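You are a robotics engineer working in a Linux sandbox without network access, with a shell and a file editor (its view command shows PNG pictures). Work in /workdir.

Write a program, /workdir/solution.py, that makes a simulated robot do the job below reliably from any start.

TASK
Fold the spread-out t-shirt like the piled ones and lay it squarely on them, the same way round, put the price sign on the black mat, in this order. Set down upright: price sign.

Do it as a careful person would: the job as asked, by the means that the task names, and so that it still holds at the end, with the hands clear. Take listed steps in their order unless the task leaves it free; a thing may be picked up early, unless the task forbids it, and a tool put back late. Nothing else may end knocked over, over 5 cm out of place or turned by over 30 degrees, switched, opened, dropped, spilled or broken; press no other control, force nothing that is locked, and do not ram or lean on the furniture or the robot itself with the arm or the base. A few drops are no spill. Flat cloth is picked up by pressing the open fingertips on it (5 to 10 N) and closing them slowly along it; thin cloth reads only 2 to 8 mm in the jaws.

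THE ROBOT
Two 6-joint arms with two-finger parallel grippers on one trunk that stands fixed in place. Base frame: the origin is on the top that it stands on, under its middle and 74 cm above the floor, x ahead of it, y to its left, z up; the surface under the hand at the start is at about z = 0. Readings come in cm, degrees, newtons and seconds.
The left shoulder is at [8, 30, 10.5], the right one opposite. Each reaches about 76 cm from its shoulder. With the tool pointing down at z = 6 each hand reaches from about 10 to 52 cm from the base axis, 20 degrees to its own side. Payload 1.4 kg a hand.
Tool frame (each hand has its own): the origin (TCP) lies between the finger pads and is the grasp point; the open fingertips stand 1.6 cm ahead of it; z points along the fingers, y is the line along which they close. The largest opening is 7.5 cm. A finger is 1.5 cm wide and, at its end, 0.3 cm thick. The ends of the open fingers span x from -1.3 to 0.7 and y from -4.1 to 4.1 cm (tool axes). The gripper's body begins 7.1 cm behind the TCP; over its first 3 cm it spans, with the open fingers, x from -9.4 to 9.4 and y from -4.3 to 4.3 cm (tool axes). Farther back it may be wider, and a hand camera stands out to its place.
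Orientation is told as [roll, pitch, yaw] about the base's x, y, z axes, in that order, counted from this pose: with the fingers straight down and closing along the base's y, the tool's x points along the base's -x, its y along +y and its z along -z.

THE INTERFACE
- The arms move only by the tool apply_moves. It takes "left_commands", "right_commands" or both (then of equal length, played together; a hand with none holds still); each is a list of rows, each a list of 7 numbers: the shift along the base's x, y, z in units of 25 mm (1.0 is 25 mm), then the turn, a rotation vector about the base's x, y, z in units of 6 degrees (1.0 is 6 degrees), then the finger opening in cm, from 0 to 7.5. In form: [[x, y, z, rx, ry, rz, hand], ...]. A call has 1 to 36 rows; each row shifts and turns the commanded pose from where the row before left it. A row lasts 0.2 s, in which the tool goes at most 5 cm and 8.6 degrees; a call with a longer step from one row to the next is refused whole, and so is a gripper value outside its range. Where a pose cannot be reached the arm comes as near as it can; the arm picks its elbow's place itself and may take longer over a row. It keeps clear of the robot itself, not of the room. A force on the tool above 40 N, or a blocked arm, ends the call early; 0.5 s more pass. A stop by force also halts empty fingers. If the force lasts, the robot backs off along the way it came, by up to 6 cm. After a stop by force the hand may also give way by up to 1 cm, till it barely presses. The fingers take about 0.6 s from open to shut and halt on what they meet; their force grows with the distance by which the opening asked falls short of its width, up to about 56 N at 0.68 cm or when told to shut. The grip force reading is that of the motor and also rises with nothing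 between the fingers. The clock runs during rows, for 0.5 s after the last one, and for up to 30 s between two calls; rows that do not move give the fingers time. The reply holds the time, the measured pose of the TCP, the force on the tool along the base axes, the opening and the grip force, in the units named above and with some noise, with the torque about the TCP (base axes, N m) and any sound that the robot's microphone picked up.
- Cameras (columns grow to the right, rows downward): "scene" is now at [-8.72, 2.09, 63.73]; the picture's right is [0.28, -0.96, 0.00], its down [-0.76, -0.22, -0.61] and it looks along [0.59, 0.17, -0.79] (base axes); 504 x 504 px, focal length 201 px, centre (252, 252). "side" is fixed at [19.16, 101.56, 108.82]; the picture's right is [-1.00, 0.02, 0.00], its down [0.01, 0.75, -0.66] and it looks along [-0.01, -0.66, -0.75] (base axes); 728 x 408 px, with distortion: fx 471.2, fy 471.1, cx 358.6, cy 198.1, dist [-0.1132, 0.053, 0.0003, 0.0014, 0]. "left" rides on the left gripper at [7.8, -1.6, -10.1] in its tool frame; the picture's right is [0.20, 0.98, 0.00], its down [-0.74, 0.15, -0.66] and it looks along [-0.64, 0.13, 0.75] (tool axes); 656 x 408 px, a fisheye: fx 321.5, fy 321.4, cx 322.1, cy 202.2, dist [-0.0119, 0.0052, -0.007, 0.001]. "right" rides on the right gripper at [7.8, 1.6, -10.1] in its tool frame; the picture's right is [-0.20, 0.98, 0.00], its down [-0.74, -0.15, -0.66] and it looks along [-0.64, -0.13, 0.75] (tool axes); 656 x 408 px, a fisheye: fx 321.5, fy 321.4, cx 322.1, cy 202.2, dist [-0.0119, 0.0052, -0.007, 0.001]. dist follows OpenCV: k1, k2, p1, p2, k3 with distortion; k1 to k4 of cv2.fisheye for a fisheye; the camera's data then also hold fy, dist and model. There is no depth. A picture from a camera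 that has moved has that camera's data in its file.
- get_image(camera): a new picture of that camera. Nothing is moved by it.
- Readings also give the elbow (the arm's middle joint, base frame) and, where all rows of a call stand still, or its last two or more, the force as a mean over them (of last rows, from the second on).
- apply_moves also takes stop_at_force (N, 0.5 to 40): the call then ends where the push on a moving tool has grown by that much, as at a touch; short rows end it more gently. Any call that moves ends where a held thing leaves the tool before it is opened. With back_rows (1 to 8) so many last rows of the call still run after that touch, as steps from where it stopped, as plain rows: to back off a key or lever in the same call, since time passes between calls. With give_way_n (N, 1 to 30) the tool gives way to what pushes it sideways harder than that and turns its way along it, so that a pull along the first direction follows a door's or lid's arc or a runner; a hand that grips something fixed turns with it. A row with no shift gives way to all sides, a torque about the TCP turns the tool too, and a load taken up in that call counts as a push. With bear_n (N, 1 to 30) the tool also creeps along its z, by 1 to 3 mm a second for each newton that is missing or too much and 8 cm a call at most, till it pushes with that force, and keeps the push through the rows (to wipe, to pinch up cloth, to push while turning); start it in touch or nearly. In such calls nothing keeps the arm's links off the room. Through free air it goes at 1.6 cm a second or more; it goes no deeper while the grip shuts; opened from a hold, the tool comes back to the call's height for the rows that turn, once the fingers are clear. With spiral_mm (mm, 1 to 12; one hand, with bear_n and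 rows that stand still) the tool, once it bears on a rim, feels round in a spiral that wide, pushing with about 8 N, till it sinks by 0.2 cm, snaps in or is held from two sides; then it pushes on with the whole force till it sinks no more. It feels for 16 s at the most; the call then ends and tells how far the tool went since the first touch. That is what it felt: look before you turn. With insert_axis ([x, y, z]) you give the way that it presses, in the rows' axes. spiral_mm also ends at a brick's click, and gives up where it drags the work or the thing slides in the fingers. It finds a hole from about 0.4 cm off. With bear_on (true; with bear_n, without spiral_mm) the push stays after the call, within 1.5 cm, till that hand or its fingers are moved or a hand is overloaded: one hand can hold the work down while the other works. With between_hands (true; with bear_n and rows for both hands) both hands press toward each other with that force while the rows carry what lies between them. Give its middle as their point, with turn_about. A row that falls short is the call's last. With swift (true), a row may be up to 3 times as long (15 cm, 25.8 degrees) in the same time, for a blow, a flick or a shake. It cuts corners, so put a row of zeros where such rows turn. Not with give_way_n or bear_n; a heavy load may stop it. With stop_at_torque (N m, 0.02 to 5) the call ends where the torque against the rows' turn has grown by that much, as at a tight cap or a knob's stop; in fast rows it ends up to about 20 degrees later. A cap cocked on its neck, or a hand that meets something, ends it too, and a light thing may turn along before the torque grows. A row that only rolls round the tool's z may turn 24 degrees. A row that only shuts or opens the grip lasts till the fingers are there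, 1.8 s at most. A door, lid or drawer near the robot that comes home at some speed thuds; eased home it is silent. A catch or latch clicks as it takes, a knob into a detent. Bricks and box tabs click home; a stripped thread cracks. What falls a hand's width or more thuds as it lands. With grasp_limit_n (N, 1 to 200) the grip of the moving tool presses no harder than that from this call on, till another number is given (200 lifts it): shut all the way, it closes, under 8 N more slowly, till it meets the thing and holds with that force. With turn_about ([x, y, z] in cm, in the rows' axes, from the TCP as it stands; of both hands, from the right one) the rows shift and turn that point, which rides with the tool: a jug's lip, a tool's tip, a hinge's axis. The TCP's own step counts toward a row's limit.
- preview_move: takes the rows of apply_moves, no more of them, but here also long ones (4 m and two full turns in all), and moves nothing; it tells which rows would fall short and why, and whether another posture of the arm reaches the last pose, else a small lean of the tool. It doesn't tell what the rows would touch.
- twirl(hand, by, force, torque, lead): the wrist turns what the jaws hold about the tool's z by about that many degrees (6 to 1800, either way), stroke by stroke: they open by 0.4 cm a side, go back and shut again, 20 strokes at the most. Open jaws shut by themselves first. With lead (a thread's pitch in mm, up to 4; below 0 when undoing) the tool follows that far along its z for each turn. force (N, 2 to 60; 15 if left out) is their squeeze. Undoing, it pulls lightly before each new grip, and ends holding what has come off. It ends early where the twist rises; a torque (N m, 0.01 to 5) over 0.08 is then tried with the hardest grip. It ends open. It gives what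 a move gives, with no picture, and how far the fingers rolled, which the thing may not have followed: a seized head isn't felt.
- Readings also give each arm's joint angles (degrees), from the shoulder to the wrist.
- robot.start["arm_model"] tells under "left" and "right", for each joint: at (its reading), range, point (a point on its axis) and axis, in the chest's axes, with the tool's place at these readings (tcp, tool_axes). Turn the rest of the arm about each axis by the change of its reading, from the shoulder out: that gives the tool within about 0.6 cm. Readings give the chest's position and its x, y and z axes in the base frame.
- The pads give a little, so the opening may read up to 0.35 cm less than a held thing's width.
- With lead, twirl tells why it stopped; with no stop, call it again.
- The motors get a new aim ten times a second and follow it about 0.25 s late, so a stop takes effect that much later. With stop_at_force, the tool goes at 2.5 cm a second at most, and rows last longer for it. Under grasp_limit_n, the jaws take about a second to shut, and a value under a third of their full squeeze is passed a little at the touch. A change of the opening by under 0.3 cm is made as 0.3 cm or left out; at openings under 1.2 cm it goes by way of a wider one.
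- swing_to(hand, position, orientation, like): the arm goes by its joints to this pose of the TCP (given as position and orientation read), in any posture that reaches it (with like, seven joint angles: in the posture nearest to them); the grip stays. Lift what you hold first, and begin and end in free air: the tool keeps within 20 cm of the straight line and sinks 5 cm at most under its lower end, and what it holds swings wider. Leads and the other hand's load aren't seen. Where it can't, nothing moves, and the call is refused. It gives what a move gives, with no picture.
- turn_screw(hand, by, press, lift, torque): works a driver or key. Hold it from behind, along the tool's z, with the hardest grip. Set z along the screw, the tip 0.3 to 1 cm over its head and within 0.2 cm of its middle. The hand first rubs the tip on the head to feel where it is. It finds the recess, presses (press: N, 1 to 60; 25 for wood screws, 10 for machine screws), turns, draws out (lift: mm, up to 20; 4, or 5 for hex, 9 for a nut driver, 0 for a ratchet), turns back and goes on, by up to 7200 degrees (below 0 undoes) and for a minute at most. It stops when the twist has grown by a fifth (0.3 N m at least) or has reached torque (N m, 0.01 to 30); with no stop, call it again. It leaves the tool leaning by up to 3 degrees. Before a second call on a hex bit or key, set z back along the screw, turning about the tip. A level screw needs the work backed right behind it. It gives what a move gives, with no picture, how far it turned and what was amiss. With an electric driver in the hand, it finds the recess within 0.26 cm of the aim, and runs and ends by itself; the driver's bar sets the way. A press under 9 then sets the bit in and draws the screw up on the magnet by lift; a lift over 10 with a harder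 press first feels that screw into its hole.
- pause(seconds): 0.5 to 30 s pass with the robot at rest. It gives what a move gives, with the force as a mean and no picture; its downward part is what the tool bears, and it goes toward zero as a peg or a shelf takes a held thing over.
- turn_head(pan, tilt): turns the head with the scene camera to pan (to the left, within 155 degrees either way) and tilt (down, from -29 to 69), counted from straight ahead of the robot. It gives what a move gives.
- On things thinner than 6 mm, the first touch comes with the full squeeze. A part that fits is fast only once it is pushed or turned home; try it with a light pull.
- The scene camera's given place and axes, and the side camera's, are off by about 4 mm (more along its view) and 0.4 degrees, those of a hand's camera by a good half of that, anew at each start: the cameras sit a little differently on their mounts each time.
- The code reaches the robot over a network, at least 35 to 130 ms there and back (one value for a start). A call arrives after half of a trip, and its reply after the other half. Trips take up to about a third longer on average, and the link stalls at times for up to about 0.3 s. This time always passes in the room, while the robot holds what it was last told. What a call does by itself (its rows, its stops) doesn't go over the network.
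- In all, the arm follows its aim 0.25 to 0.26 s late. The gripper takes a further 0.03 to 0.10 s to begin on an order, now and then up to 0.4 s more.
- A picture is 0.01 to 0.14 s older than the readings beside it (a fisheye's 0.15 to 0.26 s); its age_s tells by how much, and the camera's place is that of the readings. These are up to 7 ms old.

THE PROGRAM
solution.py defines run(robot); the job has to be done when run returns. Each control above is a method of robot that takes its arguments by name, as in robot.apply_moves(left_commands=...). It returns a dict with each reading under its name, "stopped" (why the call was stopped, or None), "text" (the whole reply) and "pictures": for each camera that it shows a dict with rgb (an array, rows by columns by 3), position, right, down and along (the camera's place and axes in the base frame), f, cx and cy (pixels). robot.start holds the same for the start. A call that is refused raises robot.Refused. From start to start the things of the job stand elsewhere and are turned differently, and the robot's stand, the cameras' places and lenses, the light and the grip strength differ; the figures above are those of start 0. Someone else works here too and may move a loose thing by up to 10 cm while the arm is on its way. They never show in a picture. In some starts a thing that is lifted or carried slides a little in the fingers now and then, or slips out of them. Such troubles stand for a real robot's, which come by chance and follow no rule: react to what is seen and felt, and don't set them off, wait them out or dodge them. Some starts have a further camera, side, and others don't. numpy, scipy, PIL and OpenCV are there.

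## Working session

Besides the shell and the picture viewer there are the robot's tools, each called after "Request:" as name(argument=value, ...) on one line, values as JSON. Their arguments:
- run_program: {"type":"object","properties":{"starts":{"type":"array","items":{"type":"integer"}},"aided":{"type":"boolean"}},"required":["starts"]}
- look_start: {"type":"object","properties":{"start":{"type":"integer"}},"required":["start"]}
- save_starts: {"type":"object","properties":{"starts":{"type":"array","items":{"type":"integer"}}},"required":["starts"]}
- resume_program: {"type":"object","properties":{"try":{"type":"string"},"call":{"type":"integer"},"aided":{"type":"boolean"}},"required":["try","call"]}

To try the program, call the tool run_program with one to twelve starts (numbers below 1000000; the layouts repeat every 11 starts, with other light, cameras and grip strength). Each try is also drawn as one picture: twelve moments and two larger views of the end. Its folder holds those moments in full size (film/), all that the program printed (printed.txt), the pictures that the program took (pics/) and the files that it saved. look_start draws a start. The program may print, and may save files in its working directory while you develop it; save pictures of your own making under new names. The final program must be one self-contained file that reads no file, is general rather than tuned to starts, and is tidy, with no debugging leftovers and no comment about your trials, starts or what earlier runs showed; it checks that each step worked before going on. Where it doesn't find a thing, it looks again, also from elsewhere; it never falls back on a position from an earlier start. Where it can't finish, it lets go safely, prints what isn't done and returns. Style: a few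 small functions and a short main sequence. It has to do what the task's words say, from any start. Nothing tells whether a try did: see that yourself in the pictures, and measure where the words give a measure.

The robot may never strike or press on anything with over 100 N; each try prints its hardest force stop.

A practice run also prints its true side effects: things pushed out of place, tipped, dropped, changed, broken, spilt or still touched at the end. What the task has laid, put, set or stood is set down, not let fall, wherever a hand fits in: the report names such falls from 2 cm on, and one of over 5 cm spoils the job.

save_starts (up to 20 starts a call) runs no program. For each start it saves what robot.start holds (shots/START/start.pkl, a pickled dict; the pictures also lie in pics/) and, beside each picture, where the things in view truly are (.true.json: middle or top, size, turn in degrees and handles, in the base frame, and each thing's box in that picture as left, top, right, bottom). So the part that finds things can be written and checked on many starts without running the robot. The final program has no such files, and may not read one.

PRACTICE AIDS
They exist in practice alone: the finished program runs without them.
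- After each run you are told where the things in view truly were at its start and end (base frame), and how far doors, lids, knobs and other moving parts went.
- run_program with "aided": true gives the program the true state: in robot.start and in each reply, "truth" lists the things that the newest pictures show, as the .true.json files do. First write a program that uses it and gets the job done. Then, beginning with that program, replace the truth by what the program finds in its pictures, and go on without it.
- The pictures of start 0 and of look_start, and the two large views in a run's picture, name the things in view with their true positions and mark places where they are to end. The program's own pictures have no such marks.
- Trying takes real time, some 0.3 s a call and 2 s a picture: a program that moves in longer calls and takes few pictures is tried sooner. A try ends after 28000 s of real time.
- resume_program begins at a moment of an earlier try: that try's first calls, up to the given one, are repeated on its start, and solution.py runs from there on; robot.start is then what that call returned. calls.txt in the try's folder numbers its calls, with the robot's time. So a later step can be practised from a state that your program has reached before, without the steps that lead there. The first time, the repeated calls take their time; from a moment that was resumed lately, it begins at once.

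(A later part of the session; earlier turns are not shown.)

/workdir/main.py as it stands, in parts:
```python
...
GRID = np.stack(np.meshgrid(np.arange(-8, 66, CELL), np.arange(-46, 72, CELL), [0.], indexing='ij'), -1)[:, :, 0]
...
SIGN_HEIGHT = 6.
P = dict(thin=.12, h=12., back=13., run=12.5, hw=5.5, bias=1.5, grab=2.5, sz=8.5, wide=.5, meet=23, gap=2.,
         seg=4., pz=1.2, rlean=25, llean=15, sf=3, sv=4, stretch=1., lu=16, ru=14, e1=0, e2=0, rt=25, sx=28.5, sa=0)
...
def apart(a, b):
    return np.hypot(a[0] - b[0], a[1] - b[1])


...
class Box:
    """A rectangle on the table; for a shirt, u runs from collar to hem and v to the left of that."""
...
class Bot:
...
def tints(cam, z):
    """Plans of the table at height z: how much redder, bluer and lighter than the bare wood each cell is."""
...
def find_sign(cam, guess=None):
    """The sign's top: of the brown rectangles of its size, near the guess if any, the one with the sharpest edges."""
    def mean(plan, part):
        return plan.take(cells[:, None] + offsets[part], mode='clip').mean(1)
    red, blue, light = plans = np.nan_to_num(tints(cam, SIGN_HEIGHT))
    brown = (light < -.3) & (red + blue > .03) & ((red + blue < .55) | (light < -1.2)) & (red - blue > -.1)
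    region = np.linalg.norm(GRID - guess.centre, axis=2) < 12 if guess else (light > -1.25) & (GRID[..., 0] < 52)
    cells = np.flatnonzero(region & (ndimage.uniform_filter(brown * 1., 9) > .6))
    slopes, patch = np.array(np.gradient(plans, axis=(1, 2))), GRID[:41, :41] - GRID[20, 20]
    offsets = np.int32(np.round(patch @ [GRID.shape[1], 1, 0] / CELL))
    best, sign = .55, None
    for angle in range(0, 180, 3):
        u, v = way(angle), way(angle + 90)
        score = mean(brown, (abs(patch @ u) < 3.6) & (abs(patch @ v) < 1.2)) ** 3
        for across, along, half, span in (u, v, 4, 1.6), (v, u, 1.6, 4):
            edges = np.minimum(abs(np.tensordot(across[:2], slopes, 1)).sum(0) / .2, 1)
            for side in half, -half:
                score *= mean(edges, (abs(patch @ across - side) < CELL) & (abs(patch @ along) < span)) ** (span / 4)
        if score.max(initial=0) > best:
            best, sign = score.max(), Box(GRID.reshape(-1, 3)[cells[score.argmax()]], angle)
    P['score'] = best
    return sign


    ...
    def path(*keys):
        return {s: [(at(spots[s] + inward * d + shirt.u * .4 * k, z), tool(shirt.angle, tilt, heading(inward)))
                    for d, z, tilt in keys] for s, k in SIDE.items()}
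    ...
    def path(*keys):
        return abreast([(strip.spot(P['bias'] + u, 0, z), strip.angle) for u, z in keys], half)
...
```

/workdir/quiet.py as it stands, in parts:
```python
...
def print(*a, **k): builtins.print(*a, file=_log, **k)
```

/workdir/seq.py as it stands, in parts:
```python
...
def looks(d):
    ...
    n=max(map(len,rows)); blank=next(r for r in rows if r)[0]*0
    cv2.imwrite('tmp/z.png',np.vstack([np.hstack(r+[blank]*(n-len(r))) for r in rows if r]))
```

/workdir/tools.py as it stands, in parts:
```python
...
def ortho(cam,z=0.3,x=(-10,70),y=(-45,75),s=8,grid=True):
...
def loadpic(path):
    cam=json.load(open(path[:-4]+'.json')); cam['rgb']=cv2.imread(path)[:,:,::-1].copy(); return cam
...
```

```bash
cd /workdir && for s in 5 6 8 3 7; do echo == $s; awk '/stack/{f=1} f' runs/025_start$s/log.txt | grep -v "T shirt\|T price\|rest<\|pic scene\|pinch\|let_go\|sign\|preview" | sed 's/push<return_pile//' | cut -c1-130 | head -48; done | head -190
```

```text
== 5
#87 206s stack |l [56.6 12.3  7.2] k8 t35 F[-5  1  0] g0.72 |r [55.6  0.7  6.1] k-13 t32 F[-11  -5  -2] g0.81
  SEEN the pile <[48.   7.3] a=-4.8 24.9x16.9>
#93 220s  |r [45.4 -7.3  2.3] k1 t24 F[1 1 1] g7.50
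#94 221s  |r [46.5 -6.6  1.6] k-1 t25 F[ 1 -1  1] g7.50
#95 222s  |r [45.5 -4.5  1.1] k-1 t26 F[ 0 -1  3] g7.50
#96 222s  |r [45.5 -3.2  0.6] k-0 t25 F[-7 -5  0] g7.50
#97 224s  |r [48.1  1.   1. ] k-1 t25 F[-8 -6 -2] g7.50
#98 225s  |r [47.2  4.5  1. ] k-3 t26 F[-11  -9  -1] g7.50
#99 226s  |r [46.7  9.   1.2] k-4 t28 F[-6 -6  0] g7.50
#100 228s  |r [46.7 12.4  1.1] k-2 t35 F[ 0 -2  3] g7.50
#101 229s  |r [46.3 10.5 11.9] k-5 t42 F[ 0  0 -2] g7.50
  SEEN the pile <[49.  23.2] a=-5.1 25.6x19.0>
#106 242s  |l [47.3  8.9  2.8] k5 t14 F[-9  6 -2] g7.47
#107 243s  |l [47.8  8.9  1.7] k5 t14 F[-6  5 -1] g7.47
#108 244s  |l [48.3 10.7  1. ] k4 t15 F[ 2 -2  2] g7.47
#109 245s  |l [48.  11.3  0.4] k3 t15 F[-2  2  0] g7.47 STOP stopped in row 2 (left hand): the force on the tool passed its limit 
#110 247s  |l [48.   7.1 13.2] k17 t19 F[-1  2 -3] g7.47
  SEEN the pile <[49.  23.1] a=-5.3 25.6x19.1>
#115 260s  |l [47.5  8.6  3.2] k6 t14 F[-7  6 -2] g7.47
#116 261s  |l [47.9  9.1  2.1] k6 t14 F[ 0 -1  2] g7.47
#117 262s  |l [47.9 10.9  0.6] k4 t15 F[0 0 3] g7.47
#118 263s  |l [48.1 11.6  0.3] k3 t13 F[ 7 -8  4] g7.47
#119 264s  |l [49.5 16.6  0.3] k2 t12 F[ 8 -8  4] g7.47
#120 265s  |l [50.6 21.2  0.4] k2 t13 F[ 0 -1 -1] g7.47
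#121 266s  |l [50.8 24.6  1.9] k2 t13 F[-6  2 -1] g7.47
#122 268s  |l [49.7 27.5  1.9] k1 t13 F[ 6 -5  4] g7.47
#123 269s  |l [48.8 30.9  1.9] k2 t12 F[ 7 -8 12] g7.47
#124 270s  |l [47.9 33.6  2.1] k4 t12 F[-7  2 -1] g7.47 STOP stopped in row 3 (left hand): the force on the tool passed its limit 
#125 272s  |l [48.2 29.4 12.7] k9 t13 F[-2  0 -2] g7.47
    T folded [46.1, 42.2, 1.0] 85.0 0
    T folded [49.2, 44.1, 3.1] 86.0 0
  SEEN the pile <[46.9 43. ] a=-21.5 23.7x21.0>
#130 284s  |l [41.  29.6  3.2] k-2 t14 F[1 1 2] g7.47
#131 286s  |l [42.3 29.4  1.2] k0 t15 F[1 0 3] g7.47
#132 286s  |l [42.4 31.3  0.5] k-0 t15 F[ 2 -3  2] g7.47
#133 288s  |l [42.5 33.7  0.6] k-1 t15 F[-4  0  1] g7.47
#134 289s  |l [53.1 37.1  2.2] k5 t14 F[-10   1  -1] g7.50
#135 290s  |l [50.7 39.4  1.9] k5 t13 F[10 -4 10] g7.47
#136 292s  |l [44.6 43.3  1.2] k6 t16 F[ 4 -5  7] g7.50
#137 294s  |l [42.7 40.1 13.1] k0 t16 F[ 1  0 -2] g7.47
    T folded [46.7, 50.5, 1.0] 57.0 0
    T folded [50.4, 52.8, 3.1] 64.0 0
  SEEN the pile <[46. 50.] a=30.9 23.2x22.1>
#143 304s rest |l [19.6 55.5 15.2] k-0 t3 F[1 0 2] g7.47 |r [ 19.8 -55.6  13.9] k-0 t3 F[0 1 1] g7.50
== 6
#86 180s stack |l [55.5 21.6  6.8] k2 t32 F[-10   0  -1] g0.50 |r [56.8  7.7  6.8] k-23 t42 F[-5 -3  1] g0.63
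  SEEN the pile <[47.7 13.7] a=5.2 25.3x18.5>
#92 196s  |r [47.7 -1.2  2.7] k-0 t24 F[-1  0  2] g7.50
#93 196s  |r [48.2 -1.   0.9] k0 t24 F[-8 -4 -1] g7.50
#94 197s  |r [48.5  0.8  1.1] k-1 t25 F[-10  -6  -1] g7.50
#95 198s  |r [47.8  3.4  1.2] k-2 t26 F[-4 -3  1] g7.50
#96 199s  |r [47.2  5.7  1.3] k-3 t27 F[-1 -4  7] g7.50
#97 200s  |r [47.4  9.4  1.2] k-2 t34 F[-1 -2  2] g7.50
#98 202s  |r [46.7 12.6  1.4] k-2 t39 F[-8 -7  3] g7.50
#99 203s  |r [46.3  9.9 12.5] k-4 t45 F[-1 -1  0] g7.50
    T folded [46.4, 22.4, 3.1] 89.0 0
  SEEN the pile <[47.9 23.2] a=-0.8 25.4x19.2>
#104 216s  |l [47.3  8.4  2.7] k7 t14 F[-7  6 -3] g7.50
#105 217s  |l [47.6  8.9  1.6] k6 t14 F[1 0 1] g7.50
#106 218s  |l [47.7 11.   0.3] k4 t14 F[ 4 -3  1] g7.50
#107 219s  |l [48.2 12.4  0.3] k3 t14 F[ 5 -4  0] g7.50
#108 220s  |l [48.5 16.4  0.3] k1 t14 F[ 9 -7  0] g7.50
#109 221s  |l [48.6 20.4  1.4] k0 t14 F[ 8 -4  0] g7.50
#110 222s  |l [48.2 24.3  1.8] k0 t14 F[ 7 -5  4] g7.50
#111 223s  |l [48.2 27.5  1.9] k0 t13 F[ 7 -5  7] g7.50
#112 224s  |l [47.9 30.1  2. ] k2 t12 F[-3  1 -1] g7.50 STOP stopped in row 3 (left hand): the force on the tool passed its limit 
#113 226s  |l [48.4 25.9 13.1] k10 t14 F[ 0  2 -1] g7.50
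    T folded [45.9, 39.5, 3.1] 93.0 0
    T folded [44.7, 35.8, 1.0] 93.0 0
  SEEN the pile <[44.4 39.3] a=3.8 19.6x23.4>
#118 238s  |l [45.4 24.6  3.6] k0 t15 F[-1 -1  2] g7.50
#119 239s  |l [45.5 24.9  1.3] k1 t15 F[-1 -1  2] g7.50
#120 240s  |l [45.  26.5 -0.1] k-0 t15 F[ 5 -5  2] g7.49
#121 241s  |l [45.2 29.   0.2] k-1 t15 F[ 8 -3 -1] g7.50
#122 242s  |l [44.  32.4  1.4] k-1 t14 F[ 7 -3  0] g7.50
#123 243s  |l [44.5 35.7  1.8] k0 t14 F[ 6 -5  4] g7.50
#124 244s  |l [44.7 39.   2. ] k1 t14 F[ 3 -6  7] g7.50
#125 245s  |l [44.8 40.9  2.1] k2 t14 F[0 1 0] g7.50 STOP stopped in row 3 (left hand): the force on the tool passed its limit at 
#126 247s  |l [45.8 36.6 13.2] k3 t14 F[ 1  0 -1] g7.50
    T folded [46.4, 50.4, 3.1] 85.0 0
    T folded [44.9, 47.0, 1.0] 85.0 0
  SEEN the pile <[46.8 50.4] a=-4.6 23.0x24.7>
#131 260s  |l [45.1 35.8  3.4] k-1 t14 F[-1  0  2] g7.50
#132 260s  |l [46.1 35.9  1.2] k1 t14 F[0 0 2] g7.50
#133 262s  |l [46.  37.8  0.6] k0 t14 F[ 2 -1  2] g7.50
#134 262s  |l [45.8 40.   0.6] k-0 t14 F[ 3 -2  1] g7.50
#135 264s  |l [44.9 43.2  0.8] k-0 t14 F[-5 -2 -2] g7.50
#136 265s  |l [45.9 39.5 13. ] k2 t15 F[ 0  1 -1] g7.50
    T folded [46.6, 56.3, 3.1] 85.0 0
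    T folded [45.2, 52.9, 1.0] 85.0 0
  SEEN the pile <[46.  54.9] a=-31.6 24.1x22.0>
#142 275s rest |l [19.3 55.3 15.2] k0 t3 F[0 0 1] g7.50 |r [ 19.1 -56.1  14.4] k-0 t3 F[0 1 2] g7.50
== 8
#152 311s stack |l [54.5 14.6  6.4] k1 t32 F[-10  -1  -2] g0.65 |r [54.   4.3  6.3] k-15 t33 F[-11  -6  -2] g0.82
  SEEN the pile <[46.2  9.4] a=-0.0 25.5x16.8>
#158 326s  |r [45.  -5.4  2.7] k1 t24 F[0 0 1] g7.51
#159 327s  |r [45.9 -4.8  1.4] k-0 t25 F[-2  0  2] g7.51
#160 328s  |r [45.  -3.   0.9] k0 t25 F[-7 -4  0] g7.51
#161 329s  |r [46.1 -0.5  1.4] k-1 t26 F[-8 -7 -1] g7.51
#162 330s  |r [45.4  2.3  1.8] k-1 t25 F[-8 -8 -1] g7.51
#163 331s  |r [45.1  5.6  2.1] k-2 t25 F[-7 -9  2] g7.51
#164 332s  |r [45.   8.   2.1] k-2 t27 F[ -8 -11   1] g7.51
#165 333s  |r [45.3 13.   2.5] k-2 t34 F[ -6 -13  10] g7.51
#166 335s  |r [43.8 11.9 12.6] k-6 t41 F[2 3 2] g7.51
    T folded [46.9, 22.9, 3.1] 82.0 0
  SEEN the pile <[47.  22.8] a=-6.7 24.6x19.4>
#171 348s  |l [44.8  8.8  2.9] k2 t15 F[-8  6 -2] g7.45
#172 349s  |l [45.4  8.9  1.3] k1 t15 F[-9  7 -2] g7.45
#173 350s  |l [46.3 10.3  1.3] k1 t15 F[1 0 2] g7.45
#174 351s  |l [45.6 12.1  0.6] k0 t14 F[ 8 -9  4] g7.45
#175 352s  |l [47.4 16.7  1.1] k0 t14 F[-6  4 -1] g7.45
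#176 353s  |l [48.4 20.3  1.3] k0 t14 F[-8  2 -1] g7.45
#177 354s  |l [48.  22.3  0.6] k-1 t14 F[-4  2 -2] g7.45 STOP stopped in row 2 (left hand): the force on the tool passed its limit
#178 356s  |l [48.6 18.  13.9] k15 t16 F[ 6 -2  3] g7.45
    T folded [47.5, 33.5, 3.1] 93.0 0
    T folded [46.4, 31.8, 1.0] 95.0 0
  SEEN the pile <[47.6 33.6] a=3.8 24.5x19.4>
#183 368s  |l [48.  19.4  3.1] k0 t16 F[-8  3 -2] g7.45
#184 369s  |l [48.6 19.3  1.6] k-0 t16 F[-8  3 -1] g7.45
#185 370s  |l [48.7 20.6  0.5] k-0 t15 F[ 7 -6  2] g7.45
#186 371s  |l [48.2 23.8  0.6] k-1 t15 F[ 8 -6  4] g7.45
#187 372s  |l [50.4 27.7  2.5] k1 t14 F[-8  2  0] g7.45
#188 373s  |l [49.8 30.   2.5] k2 t12 F[ 9 -7 11] g7.45
#189 375s  |l [49.2 31.9  2.7] k4 t9 F[-8  2 -1] g7.45 STOP stopped in row 3 (left hand): the force on the tool passed its limit a
#190 376s  |l [49.4 27.9 13.2] k11 t13 F[-2  1 -2] g7.45
    T folded [46.3, 41.3, 3.1] 105.0 0
    T folded [45.8, 36.9, 1.0] 96.0 0
  SEEN the pile <[45.8 40.6] a=23.1 26.8x20.9>
#195 388s  |l [51.2 27.5  2.8] k4 t15 F[-12   2  -3] g7.45
#196 389s  |l [51.4 27.6  2.3] k5 t15 F[2 0 3] g7.45
#197 390s  |l [50.8 28.5  0.6] k3 t14 F[11 -6  5] g7.45
#198 391s  |l [50.2 30.9  0.5] k1 t13 F[10 -3  1] g7.45
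#199 392s  |l [47.9 33.7  0.7] k-0 t14 F[-8  2 -2] g7.45 STOP stopped in row 2 (left hand): the force on the tool passed its limit
#200 394s  |l [48.1 29.2 13. ] k11 t14 F[-1  1 -2] g7.45
    T folded [42.7, 46.4, 3.1] 114.0 0
    T folded [42.9, 42.3, 1.0] 106.0 0
  SEEN the pile <[42.1 45.7] a=33.8 26.6x20.4>
#206 404s rest |l [19.5 55.3 15.2] k-0 t4 F[0 1 2] g7.45 |r [ 19.6 -55.3  14.2] k-0 t3 F[-1  0  1] g7.51
== 3
#96 194s stack |l [55.6 15.5  7. ] k3 t33 F[-7 -1 -1] g0.57 |r [56.   3.2  6.1] k-18 t35 F[-9 -5 -1] g0.78
  SEEN the pile <[47.   8.5] a=4.0 24.1x17.9>
#102 209s  |r [47.6 -5.9  2.7] k0 t24 F[0 0 2] g7.47
#103 209s  |r [48.5 -5.4  1.7] k-1 t25 F[-1  0  2] g7.47
#104 210s  |r [48.1 -3.7  1.2] k-1 t26 F[0 1 2] g7.47
#105 211s  |r [47.2 -2.   0.6] k-0 t25 F[-9 -7  0] g7.50
#106 213s  |r [48.2  2.4  1.4] k-1 t26 F[-10  -6  -2] g7.47
#107 214s  |r [47.2  4.3  1. ] k-2 t25 F[11  2  8] g7.47
#108 215s  |r [45.4  9.8  1.1] k-4 t28 F[ -9 -10  -1] g7.47
#109 216s  |r [45.8 12.8  1.1] k-1 t36 F[-10  -8  -1] g7.47
#110 217s  |r [46.3 10.3 12.1] k-5 t43 F[ 0  0 -2] g7.47
    T folded [47.6, 23.1, 3.1] 89.0 0
    T folded [45.7, 22.5, 1.0] 90.0 0
  SEEN the pile <[46.5 22.8] a=-0.8 24.1x18.5>
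#115 230s  |l [45.8  8.6  3. ] k5 t14 F[-5  3 -1] g7.50
#116 231s  |l [46.3  8.7  1.5] k4 t14 F[-9  7 -2] g7.50
#117 232s  |l [46.6 10.6  0.5] k3 t15 F[ 3 -2  0] g7.50
#118 233s  |l [46.5 12.4  0.3] k1 t15 F[ 6 -5 -1] g7.50
#119 234s  |l [47.1 16.   1.2] k0 t15 F[ 9 -6  2] g7.50
#120 235s  |l [47.6 20.   1.6] k-0 t15 F[ 9 -6  4] g7.50
#121 236s  |l [47.1 23.2  2. ] k0 t14 F[ 8 -6  5] g7.50
#122 237s  |l [47.  26.1  2.1] k1 t12 F[ 5 -6  4] g7.50
#123 239s  |l [46.6 28.9  2.3] k3 t11 F[-3  2  0] g7.50 STOP stopped in row 3 (left hand): the force on the tool passed its limit 
#124 240s  |l [46.8 24.6 13.3] k10 t12 F[-1  0  0] g7.50
    T folded [45.7, 38.8, 3.1] 99.0 0
    T folded [44.2, 34.8, 1.0] 97.0 0
  SEEN the pile <[44.1 37.2] a=17.0 25.1x21.3>
#129 252s  |l [48.2 23.5  3. ] k1 t15 F[-10   4  -4] g7.50
#130 253s  |l [48.3 23.6  1.9] k1 t15 F[ 1 -1  2] g7.50
#131 254s  |l [47.6 25.3  0.1] k-0 t16 F[ 9 -5  2] g7.50
#132 255s  |l [47.2 27.8  0.4] k-1 t16 F[ 9 -3  0] g7.50
#133 256s  |l [44.6 30.5  1.9] k-1 t15 F[ 5 -2  1] g7.50
#134 257s  |l [44.  33.6  2.1] k0 t14 F[ 4 -4  5] g7.50
#135 258s  |l [43.7 37.   2.3] k2 t13 F[ 5 -8 12] g7.50
#136 260s  |l [43.7 39.6  2.4] k3 t13 F[-1  2  1] g7.50 STOP stopped in row 3 (left hand): the force on the tool passed its limit 
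#137 261s  |l [44.8 35.6 13.2] k4 t13 F[ 0  0 -1] g7.50
    T folded [44.6, 49.3, 3.1] 90.0 0
    T folded [42.3, 44.1, 1.0] 93.0 0
  SEEN the pile <[42.3 46.8] a=18.8 26.5x21.9>
#142 273s  |l [46.9 33.4  3.6] k0 t15 F[ 1 -1  2] g7.50
#143 274s  |l [46.9 33.5  1.5] k1 t15 F[0 0 3] g7.50
#144 275s  |l [46.3 34.5  0.1] k-0 t15 F[ 6 -4  1] g7.50
#145 276s  |l [45.4 37.8  0.4] k-1 t15 F[ 8 -1  0] g7.50
#146 277s  |l [39.4 39.2  1.8] k-1 t14 F[ 3 -2  1] g7.50
#147 278s  |l [43.6 41.   2.1] k0 t15 F[-5  0 -1] g7.50
#148 280s  |l [44.2 37.5 13. ] k1 t15 F[ 0  0 -1] g7.50
    T folded [42.6, 54.0, 3.1] 87.0 0
    T folded [40.2, 49.3, 1.0] 89.0 0
== 7
#87 220s stack |l [54.3 15.6  6.7] k2 t32 F[-10   0  -2] g0.72 |r [53.9  2.   6.7] k-14 t31 F[-3 -1  2] g0.65
```

```bash
cd /workdir && grep -h STOP runs/025_start*/log.txt | cut -c1-420 | sed 's/push<return_pile//' | head -12; grep -h "push<fetch" runs/025_start{5,8}/log.txt | sed 's/push<fetch_pile//' | cut -c1-100
```

```text
#99 201s  |r [47.  12.2  2.4] k-3 t36 F[3 4 0] g7.47 STOP stopped in row 3 (right hand): the force on the tool passed its limit at 40 N (the readings are from after the stop); the commanded pose is now the measured one time_s: 201.0 left_position: [19.43, 55.98, 16.29] left_orientation: [0.4, -1.9, 61.4] left_wrist_force: [0.0, -0.1, -0.2] left_wrist_torque: [0.0, 0.03, -0.02] left_opening: 2.5 left_g
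#123 239s  |l [46.6 28.9  2.3] k3 t11 F[-3  2  0] g7.50 STOP stopped in row 3 (left hand): the force on the tool passed its limit at 40 N (the readings are from after the stop); the commanded pose is now the measured one time_s: 238.9 left_position: [46.56, 28.63, 3.86] left_orientation: [2.8, 10.3, -79.0] left_wrist_force: [-3.3, 1.6, 0.2] left_wrist_torque: [-0.08, 0.03, -0.04] left_opening: 7.5 lef
#136 260s  |l [43.7 39.6  2.4] k3 t13 F[-1  2  1] g7.50 STOP stopped in row 3 (left hand): the force on the tool passed its limit at 40 N (the readings are from after the stop); the commanded pose is now the measured one time_s: 259.5 left_position: [43.66, 39.25, 3.95] left_orientation: [3.1, 12.9, -87.9] left_wrist_force: [-1.3, 1.9, 0.7] left_wrist_torque: [-0.09, 0.04, -0.01] left_opening: 7.5 lef
#109 245s  |l [48.  11.3  0.4] k3 t15 F[-2  2  0] g7.47 STOP stopped in row 2 (left hand): the force on the tool passed its limit at 40 N (the readings are from after the stop); the commanded pose is now the measured one time_s: 245.1 left_position: [47.89, 10.92, 1.91] left_orientation: [3.1, 14.6, -94.9] left_wrist_force: [-1.8, 1.6, 0.3] left_wrist_torque: [-0.1, 0.04, 0.03] left_opening: 7.47 left
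#124 270s  |l [47.9 33.6  2.1] k4 t12 F[-7  2 -1] g7.47 STOP stopped in row 3 (left hand): the force on the tool passed its limit at 40 N (the readings are from after the stop); the commanded pose is now the measured one time_s: 270.2 left_position: [47.91, 33.24, 3.65] left_orientation: [3.8, 11.0, -74.9] left_wrist_force: [-6.9, 2.2, -1.3] left_wrist_torque: [-0.03, -0.04, -0.07] left_opening: 7.47 
#112 224s  |l [47.9 30.1  2. ] k2 t12 F[-3  1 -1] g7.50 STOP stopped in row 3 (left hand): the force on the tool passed its limit at 40 N (the readings are from after the stop); the commanded pose is now the measured one time_s: 224.5 left_position: [47.91, 29.8, 3.6] left_orientation: [1.7, 12.0, -81.5] left_wrist_force: [-2.9, 1.3, -0.6] left_wrist_torque: [-0.06, 0.03, -0.07] left_opening: 7.5 left
#125 245s  |l [44.8 40.9  2.1] k2 t14 F[0 1 0] g7.50 STOP stopped in row 3 (left hand): the force on the tool passed its limit at 40 N (the readings are from after the stop); the commanded pose is now the measured one time_s: 245.2 left_position: [44.73, 40.54, 3.62] left_orientation: [1.9, 14.0, -89.1] left_wrist_force: [0.0, 1.1, -0.5] left_wrist_torque: [0.02, 0.0, -0.05] left_opening: 7.5 left_gra
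#100 242s  |r [45.1 12.1  2.4] k-3 t33 F[0 2 0] g7.47 STOP stopped in row 2 (right hand): the force on the tool passed its limit at 40 N (the readings are from after the stop); the commanded pose is now the measured one time_s: 242.3 left_position: [19.42, 55.95, 15.95] left_orientation: [0.4, -2.5, 61.7] left_wrist_force: [-0.9, 1.3, 0.8] left_wrist_torque: [-0.01, 0.01, -0.02] left_opening: 2.51 lef
#115 266s  |l [45.  32.9  2.4] k2 t13 F[-4  2  0] g7.50 STOP stopped in row 3 (left hand): the force on the tool passed its limit at 40 N (the readings are from after the stop); the commanded pose is now the measured one time_s: 266.5 left_position: [44.99, 32.56, 3.94] left_orientation: [2.2, 13.3, -85.6] left_wrist_force: [-4.5, 2.4, -0.3] left_wrist_torque: [-0.06, -0.02, -0.05] left_opening: 7.5 l
#127 287s  |l [45.7 39.8  2.6] k4 t13 F[-7  0 -1] g7.50 STOP stopped in row 3 (left hand): the force on the tool passed its limit at 40 N (the readings are from after the stop); the commanded pose is now the measured one time_s: 286.9 left_position: [45.62, 39.49, 4.16] left_orientation: [4.0, 12.5, -81.7] left_wrist_force: [-6.6, 0.4, -0.9] left_wrist_torque: [-0.06, -0.07, -0.07] left_opening: 7.5 l
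#177 354s  |l [48.  22.3  0.6] k-1 t14 F[-4  2 -2] g7.45 STOP stopped in row 2 (left hand): the force on the tool passed its limit at 40 N (the readings are from after the stop); the commanded pose is now the measured one time_s: 354.4 left_position: [48.11, 21.94, 2.11] left_orientation: [-0.9, 13.9, -81.4] left_wrist_force: [-4.1, 2.2, -1.6] left_wrist_torque: [-0.04, -0.05, 0.01] left_opening: 7.45
#189 375s  |l [49.2 31.9  2.7] k4 t9 F[-8  2 -1] g7.45 STOP stopped in row 3 (left hand): the force on the tool passed its limit at 40 N (the readings are from after the stop); the commanded pose is now the measured one time_s: 374.6 left_position: [49.17, 31.64, 4.25] left_orientation: [4.0, 8.5, -71.0] left_wrist_force: [-8.1, 1.5, -1.3] left_wrist_torque: [-0.07, -0.03, -0.06] left_opening: 7.45 le
#62 161s  |l [42.6 66.8  3.5] k-1 t20 F[-4 -3  1] g7.47
#63 162s  |l [43.  67.2  1.5] k-1 t19 F[-3 -2  1] g7.47
#64 163s  |l [43.1 65.8  0.4] k-1 t17 F[5 6 6] g7.47
#65 164s  |l [43.1 64.9  0.5] k-1 t16 F[ 7 10  2] g7.47
#66 165s  |l [43.  58.8  0.5] k-1 t6 F[8 9 4] g7.47
#67 166s  |l [42.3 53.2  0.4] k1 t1 F[8 7 1] g7.47
#68 167s  |l [42.8 51.1  0.8] k1 t1 F[7 6 0] g7.47
#69 168s  |l [43.  47.5  1. ] k2 t2 F[7 4 0] g7.47
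#70 169s  |l [44.  44.   1.1] k2 t2 F[7 4 1] g7.47
#71 170s  |l [44.4 40.3  1.1] k1 t2 F[8 3 0] g7.47
#72 171s  |l [44.9 36.4  1.1] k1 t2 F[7 3 0] g7.47
#73 172s  |l [45.6 32.8  1.1] k1 t1 F[5 1 0] g7.47
#74 173s  |l [46.  28.6  1.1] k1 t1 F[2 1 0] g7.47
#75 174s  |l [46.8 25.2  1.7] k-1 t1 F[-8  1  0] g7.47
#76 175s  |l [47.1 22.   1.4] k-1 t2 F[-7  3  2] g7.47
#77 176s  |l [47.1 17.3  0.5] k-0 t1 F[-7  2  0] g7.47
#78 178s  |l [48.2 20.4 12.9] k-7 t7 F[ 0 -1 -1] g7.47
#128 261s  |l [42.2 65.8  2.9] k-1 t17 F[-5 -4  0] g7.51
#129 262s  |l [42.3 66.3  1. ] k-0 t17 F[-8 -8 -2] g7.51
#130 263s  |l [42.9 65.9  1. ] k-2 t16 F[4 4 3] g7.51
#131 264s  |l [42.4 63.3  0.4] k-0 t10 F[ 8 10  3] g7.51
#132 265s  |l [42.5 58.2  0.7] k1 t2 F[8 8 0] g7.51
#133 266s  |l [42.4 53.9  1.7] k1 t1 F[8 6 1] g7.51
#134 267s  |l [43.  51.   1.6] k1 t1 F[7 6 2] g7.51
#135 268s  |l [43.1 46.6  1.1] k1 t1 F[6 5 0] g7.51
#136 270s  |l [43.3 42.6  1. ] k1 t1 F[6 4 1] g7.51
#137 270s  |l [43.7 38.7  1.3] k1 t1 F[6 4 0] g7.51
#138 272s  |l [44.1 34.8  1.4] k0 t1 F[6 2 1] g7.51
#139 273s  |l [44.5 31.2  1.4] k0 t1 F[5 2 1] g7.51
#140 274s  |l [44.6 27.1  1.2] k-0 t1 F[6 2 1] g7.51
#141 275s  |l [44.4 22.8  1.2] k-0 t1 F[-4  2 -1] g7.51
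#142 276s  |l [45.4 19.1  1.8] k-1 t2 F[-6  2 -1] g7.51
#143 278s  |l [45.6 22.4 12.5] k-4 t4 F[ 0  0 -1] g7.51
```

```bash
cd /workdir && python3 - <<'E'
import sys; sys.argv=['x','025','[]','[0]','0','1']
from seq import *
ims=[]
for s in (1,3,5,6,7,8,9,10):
    L=[l for l in looks(f'runs/025_start{s}') if l[1] in('stack','return_pile')]
    log=[l for l in open(f'runs/025_start{s}/log.txt')]
    p=L[0][0]; im=ortho(loadpic(p),z=5,x=(28,64),y=(-8,28),s=6.5,grid=False); cv2.putText(im,f'{s}',(3,14),0,.45,(0,255,255),1)
    q=[l for l in L if l[1]=='return_pile'][-1 if s in (5,6,8) else -1][0]
    q=L[min(len(L)-1,2)][0] if s in (1,9) else q
    ims.append(np.vstack([im,ortho(loadpic(q),z=5,x=(26,62),y=(34,70),s=6.5,grid=False)]))
cv2.imwrite('tmp/z.png',np.hstack(ims))
E
grep -A12 "SEEN the black mat" runs/025_start10/log.txt | cut -c1-120 | grep -v "T shirt\|T folded" ; tail -32 runs/025_start10/log.txt | grep -v "T shirt\|T folded\|rest" | cut -c1-120
```

```text
  SEEN the black mat <[21.8 46.8] a=90.0 0.0x0.0>
#153 280s rest<look<look |l [19.5 56.  14.5] k1 t2 F[1 2 1] g7.51 |r [ 19.4 -56.3  15.4] k1 t2 F[ 0 -3  2] g7.51
#156 pic scene
    T price  [24.8, 3.0, 3.0] -3.0 0
  sign <[25.2  3. ] a=0.0 0.0x0.0> 0.87
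  SEEN the upright sign <[25.2  3. ] a=0.0 0.0x0.0>
#157 preview_move every row is in reach
#158 286s approach_sign<carry_sign<move_sign |l [24.7  3.8 13.9] k-1 t2 F[-4  3 -3] g7.51
#160 pic left
  sign <[25.2  2.8] a=0.0 0.0x0.0> 0.89
#162 292s carry_sign<move_sign |l [25.5  2.6  3. ] k-0 t1 F[-2  2  4] g3.13
#163 297s carry_sign<move_sign |l [21.7 46.9  3.7] k1 t1 F[-1 -1 -1] g3.13
#164 297s carry_sign<move_sign |l [21.8 47.   3.5] k1 t1 F[1 1 1] g3.13
#165 299s carry_sign<move_sign |l [21.8 47.1  3. ] k1 t1 F[0 1 5] g3.13
#166 302s carry_sign<move_sign |l [21.8 47.8 13.6] k1 t2 F[ 1 -1 -3] g7.51
#170 pic scene
    T price  [21.8, 45.9, 3.2] 89.0 0
  sign None 0.55
#174 pic scene
    T price  [21.8, 45.9, 3.2] 89.0 0
  sign None 0.55
#178 pic scene
    T price  [21.8, 45.9, 3.2] 89.0 0
  sign None 0.55
#182 pic scene
    T price  [21.8, 45.9, 3.2] 89.0 0
  sign None 0.55
Stopped: the upright sign is not to be seen. Not done: put the sign on the mat.
#183 330s let_go |l [19.4 56.1 22.8] k1 t18 F[ 0  0 -1] g7.51 |r [ 19.4 -56.3  22.9] k1 t18 F[ 2  2 -2] g7.51
```

View /workdir/tmp/z.png

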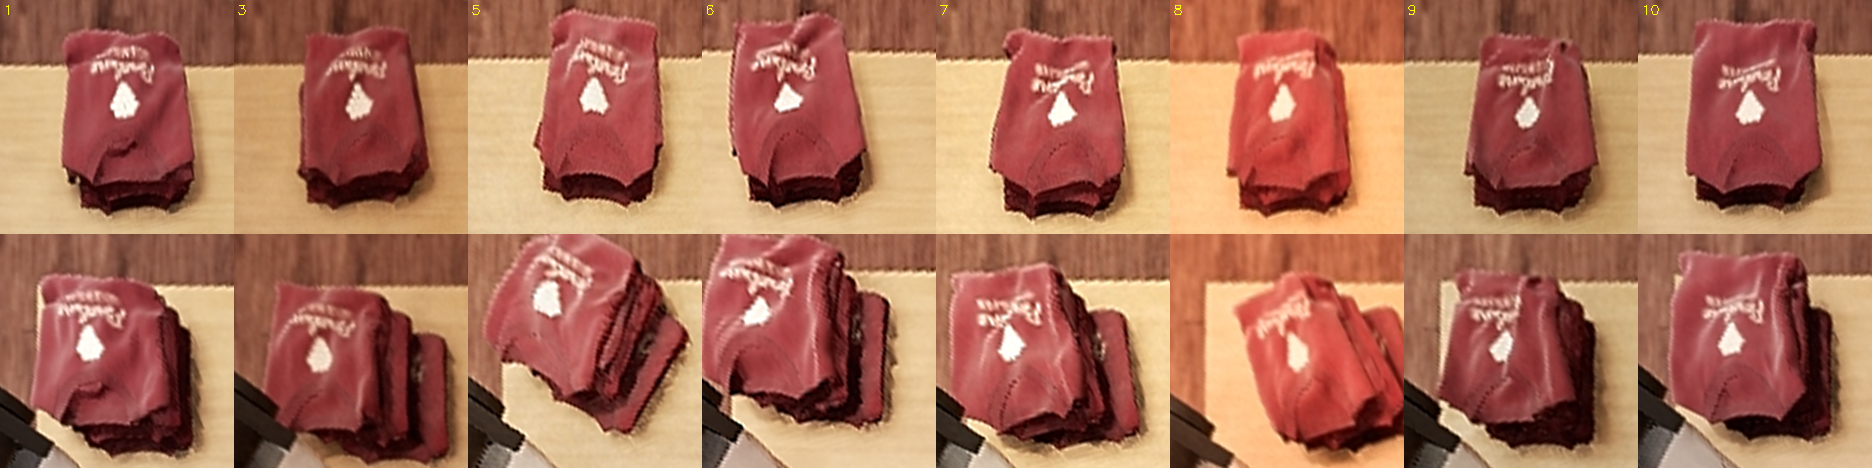

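```bash
cd /workdir && python3 - <<'E'
from tools import *
import glob
from main import tints,GRID,find_sign,find_mat,P
ims=[]
for s,k in ((1,-1),(3,-4),(10,-4),(7,-4),(9,-4)):
    p=sorted(glob.glob(f'runs/025_start{s}/pics/*scene.png'))[k]; cam=loadpic(p)
    z=6 if s in(1,3,10) else .2
    ims.append(ortho(cam,z=z,x=(5,37),y=(30,62),s=10,grid=False))
    T=tints(cam,z); i,j=int((21+8)/.25),int((47+46)/.25)
    print(s); print(np.round(T[:,i-24:i+25:4,j],2))
cv2.imwrite('tmp/z.png',np.hstack(ims))
E
```

```text
1
[[-0.    0.43  0.41  0.33  0.08  0.07  0.05 -0.01 -0.02 -0.02 -0.02  0.01
   0.04]
 [ 0.17 -0.22 -0.27 -0.1   0.12  0.13  0.14  0.07  0.05  0.04  0.03  0.01
  -0.02]
 [-1.33 -1.92 -1.67 -1.33 -0.42 -0.38 -0.4  -0.1   0.06  0.06  0.04 -0.04
  -0.12]]
3
[[-0.05 -0.05 -0.06 -0.01  0.01  0.07  0.05  0.03 -0.03 -0.02  0.02  0.03
   0.72]
 [ 0.2   0.2   0.2   0.18  0.16  0.12  0.17  0.05  0.07  0.05  0.03  0.04
  -0.13]
 [-0.07 -0.07 -0.05 -0.18 -0.18 -0.38 -0.47 -0.31  0.06  0.02 -0.07 -0.13
  -1.88]]
10
[[-0.04 -0.05 -0.09 -0.07  0.04  0.31  0.09  0.03  0.04  0.02 -0.02 -0.02
  -0.02]
 [ 0.16  0.17  0.16  0.15  0.11 -0.26  0.09  0.11  0.12  0.08  0.06  0.06
   0.03]
 [-0.94 -0.84 -0.94 -0.98 -1.04 -1.46 -0.61 -0.32 -0.35 -0.16  0.05  0.04
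   0.05]]
7
[[-0.04  0.02  0.   -0.01 -0.   -0.01  0.01 -0.01 -0.03 -0.02  0.03 -0.04
  -0.02]
 [ 0.04 -0.03  0.14  0.13  0.14  0.12  0.16  0.14  0.1   0.13  0.03  0.07
   0.05]
 [ 0.07 -1.09 -0.96 -0.92 -1.02 -0.99 -0.94 -0.86 -0.85 -0.85 -0.97  0.07
   0.04]]
9
[[-0.03  0.04 -0.02 -0.04 -0.04 -0.01 -0.03 -0.04 -0.01 -0.03  0.01 -0.04
  -0.03]
 [ 0.06 -0.02  0.17  0.13  0.16  0.18  0.15  0.15  0.17  0.14  0.08  0.07
   0.06]
 [ 0.1  -0.73 -0.93 -0.91 -0.93 -0.98 -0.9  -0.86 -0.87 -0.84 -0.87  0.1
   0.08]]
```

View /workdir/tmp/z.png

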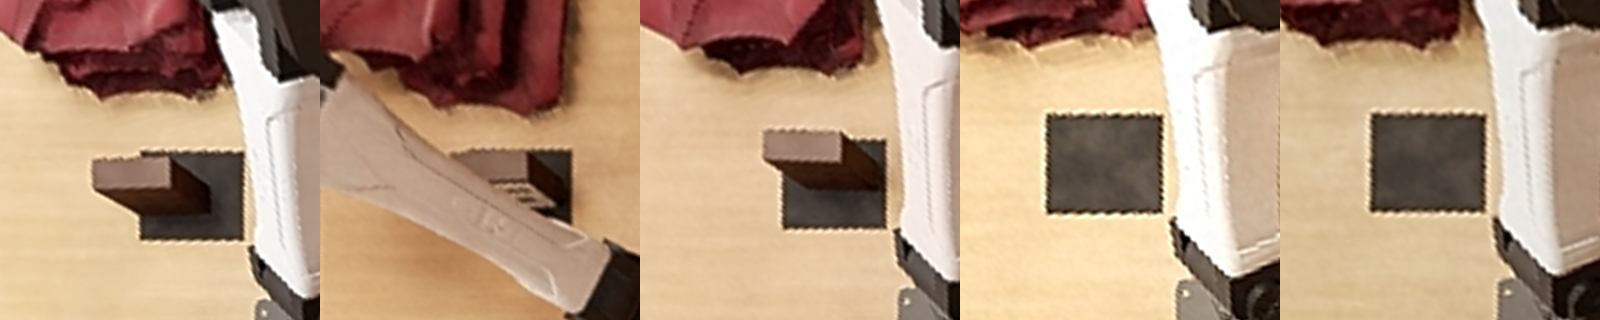

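```bash
cd /workdir && cat > tmp/ds.py <<'E'
import sys,glob,re,json; sys.path.insert(0,'/workdir')
from tools import *
def dataset(runs):
    """(dir, path, camera, sign xy yaw tilt, who)"""
    out=[]
    for d in sorted(sum([glob.glob(f'/workdir/runs/{r}_start*') for r in runs],[])):
        ps=[p for p in sorted(glob.glob(d+'/pics/*.png')) if not p.split('/')[-1].startswith('000')]
        k=-1;T=None;items=[]
        for l in open(d+'/log.txt'):
            m=re.match(r'#\d+ pic (\w+)',l)
            if m: k+=1; items.append([ps[k],m[1],T if m[1]!='scene' else None,False])
            m=re.match(r'    T price\s+\[(.*)\] (\S+) (\S+)',l)
            if m: T=(np.array(eval(m[1])),float(m[2]),float(m[3])); items[-1][2]=T
            if l.startswith('  sign'): items[-1][3]=True
        out+=items
    return out
E
cat > tmp/sg10.py <<'E'
import sys; sys.path.insert(0,'/workdir/tmp')
from ds import *
from main import *
import main
np.set_printoptions(precision=2,suppress=True,linewidth=200)
seen=set()
for p,c,T,used in dataset(['025']):
    if not used or T is None or T[2]: continue
    cam=loadpic(p); key=(p.split('/')[3],c,tuple(T[0]))
    if c=='scene' and T[0][1]<30 and key in seen or c!='scene' and key in seen: continue
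    seen.add(key)
    B=Box(T[0],T[1]); b=find_sign(cam,None if c=='scene' else B)
    ok=b and apart(b.centre,B.centre)<(1.5 if c=='scene' else 6)
    pl=tints(cam,6); m=(abs((GRID-(b if ok else B).centre)@B.u)<3)&(abs((GRID-(b if ok else B).centre)@B.v)<.8)
    print(p[14:],T[0][:2],'OK ' if ok else ('FALSE' if b else 'none'),'%.2f'%P['score'],np.nanpercentile(pl[:,m],[10,90],axis=1).T.ravel())
E
sed -i 's/best, sign = .55, None/best, sign = P["sb"], None/; s/^P = dict(/P = dict(sb=.55, /' main.py; python3 tmp/sg10.py
```

```text
025_start0/pics/005_scene.png [ 16.4 -16.8] OK  0.91 [ 0.17  0.25 -0.01  0.04 -1.01 -0.84]
025_start0/pics/014_right.png [ 16.4 -16.8] none 0.55 [ 0.03  0.16  0.02  0.1  -0.85 -0.16]
025_start1/pics/004_scene.png [  5.8 -14.6] OK  0.74 [ 0.14  0.2   0.05  0.09 -0.91 -0.77]
025_start1/pics/159_right.png [  5.8 -14.6] OK  0.79 [ 0.07  0.19  0.04  0.12 -1.2  -0.63]
025_start1/pics/170_scene.png [26.4  1.6] OK  0.79 [ 0.13  0.18  0.06  0.09 -0.88 -0.69]
025_start1/pics/182_left.png [26.4  1.6] none 0.55 [ 0.19  0.37 -0.1   0.06 -1.66 -1.12]
025_start1/pics/209_scene.png [20.3 48.7] OK  0.75 [ 0.06  0.09  0.12  0.13 -0.46 -0.37]
025_start10/pics/005_scene.png [  0.3 -15.2] OK  0.75 [ 0.13  0.18  0.04  0.08 -0.88 -0.76]
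025_start10/pics/163_right.png [  0.3 -15.2] OK  0.88 [ 0.07  0.13  0.03  0.08 -1.05 -0.68]
025_start10/pics/174_scene.png [24.8  3. ] OK  0.87 [ 0.12  0.17  0.05  0.08 -0.83 -0.66]
025_start10/pics/186_left.png [24.8  3. ] OK  0.89 [ 0.17  0.37 -0.15  0.07 -1.66 -1.12]
025_start10/pics/197_scene.png [21.8 45.9] none 0.55 [ 0.02  0.06  0.11  0.13 -0.37 -0.3 ]
025_start10/pics/201_scene.png [21.8 45.9] none 0.55 [ 0.03  0.05  0.11  0.13 -0.36 -0.3 ]
025_start10/pics/205_scene.png [21.8 45.9] none 0.55 [ 0.03  0.06  0.1   0.12 -0.46 -0.33]
025_start10/pics/209_scene.png [21.8 45.9] none 0.55 [ 0.02  0.06  0.11  0.14 -0.46 -0.33]
025_start11/pics/004_scene.png [ 16.4 -16.8] OK  0.91 [ 0.15  0.23 -0.    0.06 -0.97 -0.81]
025_start11/pics/013_right.png [ 16.4 -16.8] none 0.55 [ 0.04  0.15  0.    0.09 -0.71 -0.13]
025_start2/pics/005_scene.png [ 10.7 -14. ] OK  0.71 [ 0.17  0.24 -0.04 -0.   -0.81 -0.62]
025_start2/pics/014_right.png [ 10.7 -14. ] none 0.55 [ 0.03  0.11 -0.02  0.03 -0.48 -0.09]
025_start3/pics/004_scene.png [  2.1 -13.1] OK  0.80 [ 0.13  0.18  0.07  0.11 -0.91 -0.78]
025_start3/pics/188_right.png [  2.1 -13.1] OK  0.81 [ 0.04  0.23 -0.02  0.11 -1.14 -0.51]
025_start3/pics/199_scene.png [26.9  1.6] OK  0.77 [ 0.14  0.2   0.07  0.11 -0.94 -0.78]
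025_start3/pics/215_left.png [26.9  1.6] OK  0.95 [ 0.17  0.27  0.02  0.11 -1.37 -1.04]
025_start3/pics/226_scene.png [20.8 46. ] none 0.55 [ 0.02  0.05  0.1   0.17 -0.4  -0.33]
025_start3/pics/230_scene.png [20.8 46. ] none 0.55 [ 0.03  0.06  0.11  0.17 -0.4  -0.33]
025_start3/pics/234_scene.png [20.8 46. ] none 0.55 [ 0.04  0.09  0.09  0.16 -0.51 -0.38]
025_start3/pics/238_scene.png [20.8 46. ] FALSE 0.57 [ 0.03  0.08  0.1   0.18 -0.52 -0.37]
025_start3/pics/242_scene.png [20.8 46. ] none 0.55 [ 0.03  0.08  0.1   0.17 -0.52 -0.31]
025_start3/pics/246_scene.png [20.8 46. ] none 0.55 [ 0.03  0.06  0.1   0.17 -0.41 -0.32]
025_start3/pics/250_scene.png [20.8 46. ] none 0.55 [ 0.04  0.09  0.09  0.16 -0.52 -0.38]
025_start3/pics/254_scene.png [20.8 46. ] FALSE 0.56 [ 0.03  0.09  0.1   0.17 -0.53 -0.36]
025_start3/pics/258_left.png [20.8 46. ] none 0.55 [ 0.09  0.14  0.06  0.09 -0.8  -0.59]
025_start3/pics/262_scene.png [20.8 46. ] none 0.55 [ 0.03  0.08  0.11  0.18 -0.5  -0.28]
025_start3/pics/266_scene.png [20.8 46. ] none 0.55 [ 0.03  0.06  0.1   0.18 -0.41 -0.33]
025_start3/pics/270_scene.png [20.8 46. ] none 0.55 [ 0.04  0.09  0.09  0.16 -0.5  -0.38]
025_start3/pics/274_scene.png [20.8 46. ] none 0.55 [ 0.03  0.09  0.09  0.18 -0.52 -0.37]
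025_start4/pics/005_scene.png [ 7.7 -9.5] OK  0.81 [ 0.12  0.17  0.07  0.13 -0.89 -0.75]
025_start4/pics/014_right.png [ 7.7 -9.5] OK  0.64 [ 0.06  0.17  0.03  0.13 -0.92 -0.55]
025_start5/pics/005_scene.png [  1.6 -12.9] OK  0.85 [ 0.17  0.22 -0.01  0.03 -0.78 -0.63]
025_start6/pics/004_scene.png [  1.7 -17.4] OK  0.79 [ 0.19  0.25  0.01  0.04 -0.89 -0.75]
025_start7/pics/004_scene.png [  2.7 -16.4] OK  0.83 [ 0.16  0.22 -0.    0.05 -0.87 -0.73]
025_start7/pics/187_right.png [  2.7 -16.4] OK  0.82 [ 0.09  0.3  -0.11  0.05 -1.38 -0.65]
025_start7/pics/215_scene.png [24.4  2.5] OK  0.82 [ 0.14  0.19  0.02  0.06 -0.78 -0.62]
025_start8/pics/005_scene.png [ 10.  -11.1] OK  0.79 [ 0.22  0.28 -0.03  0.02 -0.73 -0.57]
025_start8/pics/018_right.png [ 10.  -11.1] none 0.55 [ 0.1   0.29 -0.1   0.03 -1.36 -0.62]
025_start8/pics/073_scene.png [ 27.  -32.9] OK  0.82 [ 0.33  0.43 -0.16 -0.07 -1.06 -0.85]
025_start9/pics/004_scene.png [  4.  -15.4] OK  0.74 [ 0.16  0.21  0.    0.06 -0.98 -0.83]
025_start9/pics/159_right.png [  4.  -15.4] OK  0.81 [ 0.07  0.14  0.05  0.1  -0.92 -0.7 ]
025_start9/pics/166_scene.png [  4.1 -14.7] OK  0.76 [ 0.17  0.22  0.01  0.07 -0.99 -0.85]
025_start9/pics/176_right.png [  4.1 -14.7] OK  0.79 [ 0.08  0.15  0.05  0.09 -0.94 -0.7 ]
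025_start9/pics/183_scene.png [  4.3 -13.7] OK  0.70 [ 0.16  0.21  0.02  0.08 -0.99 -0.85]
025_start9/pics/191_right.png [  4.3 -13.7] OK  0.85 [ 0.15  0.26 -0.02  0.06 -1.24 -0.9 ]
025_start9/pics/202_scene.png [25.6  1.9] OK  0.88 [ 0.15  0.21  0.04  0.08 -0.91 -0.75]
```

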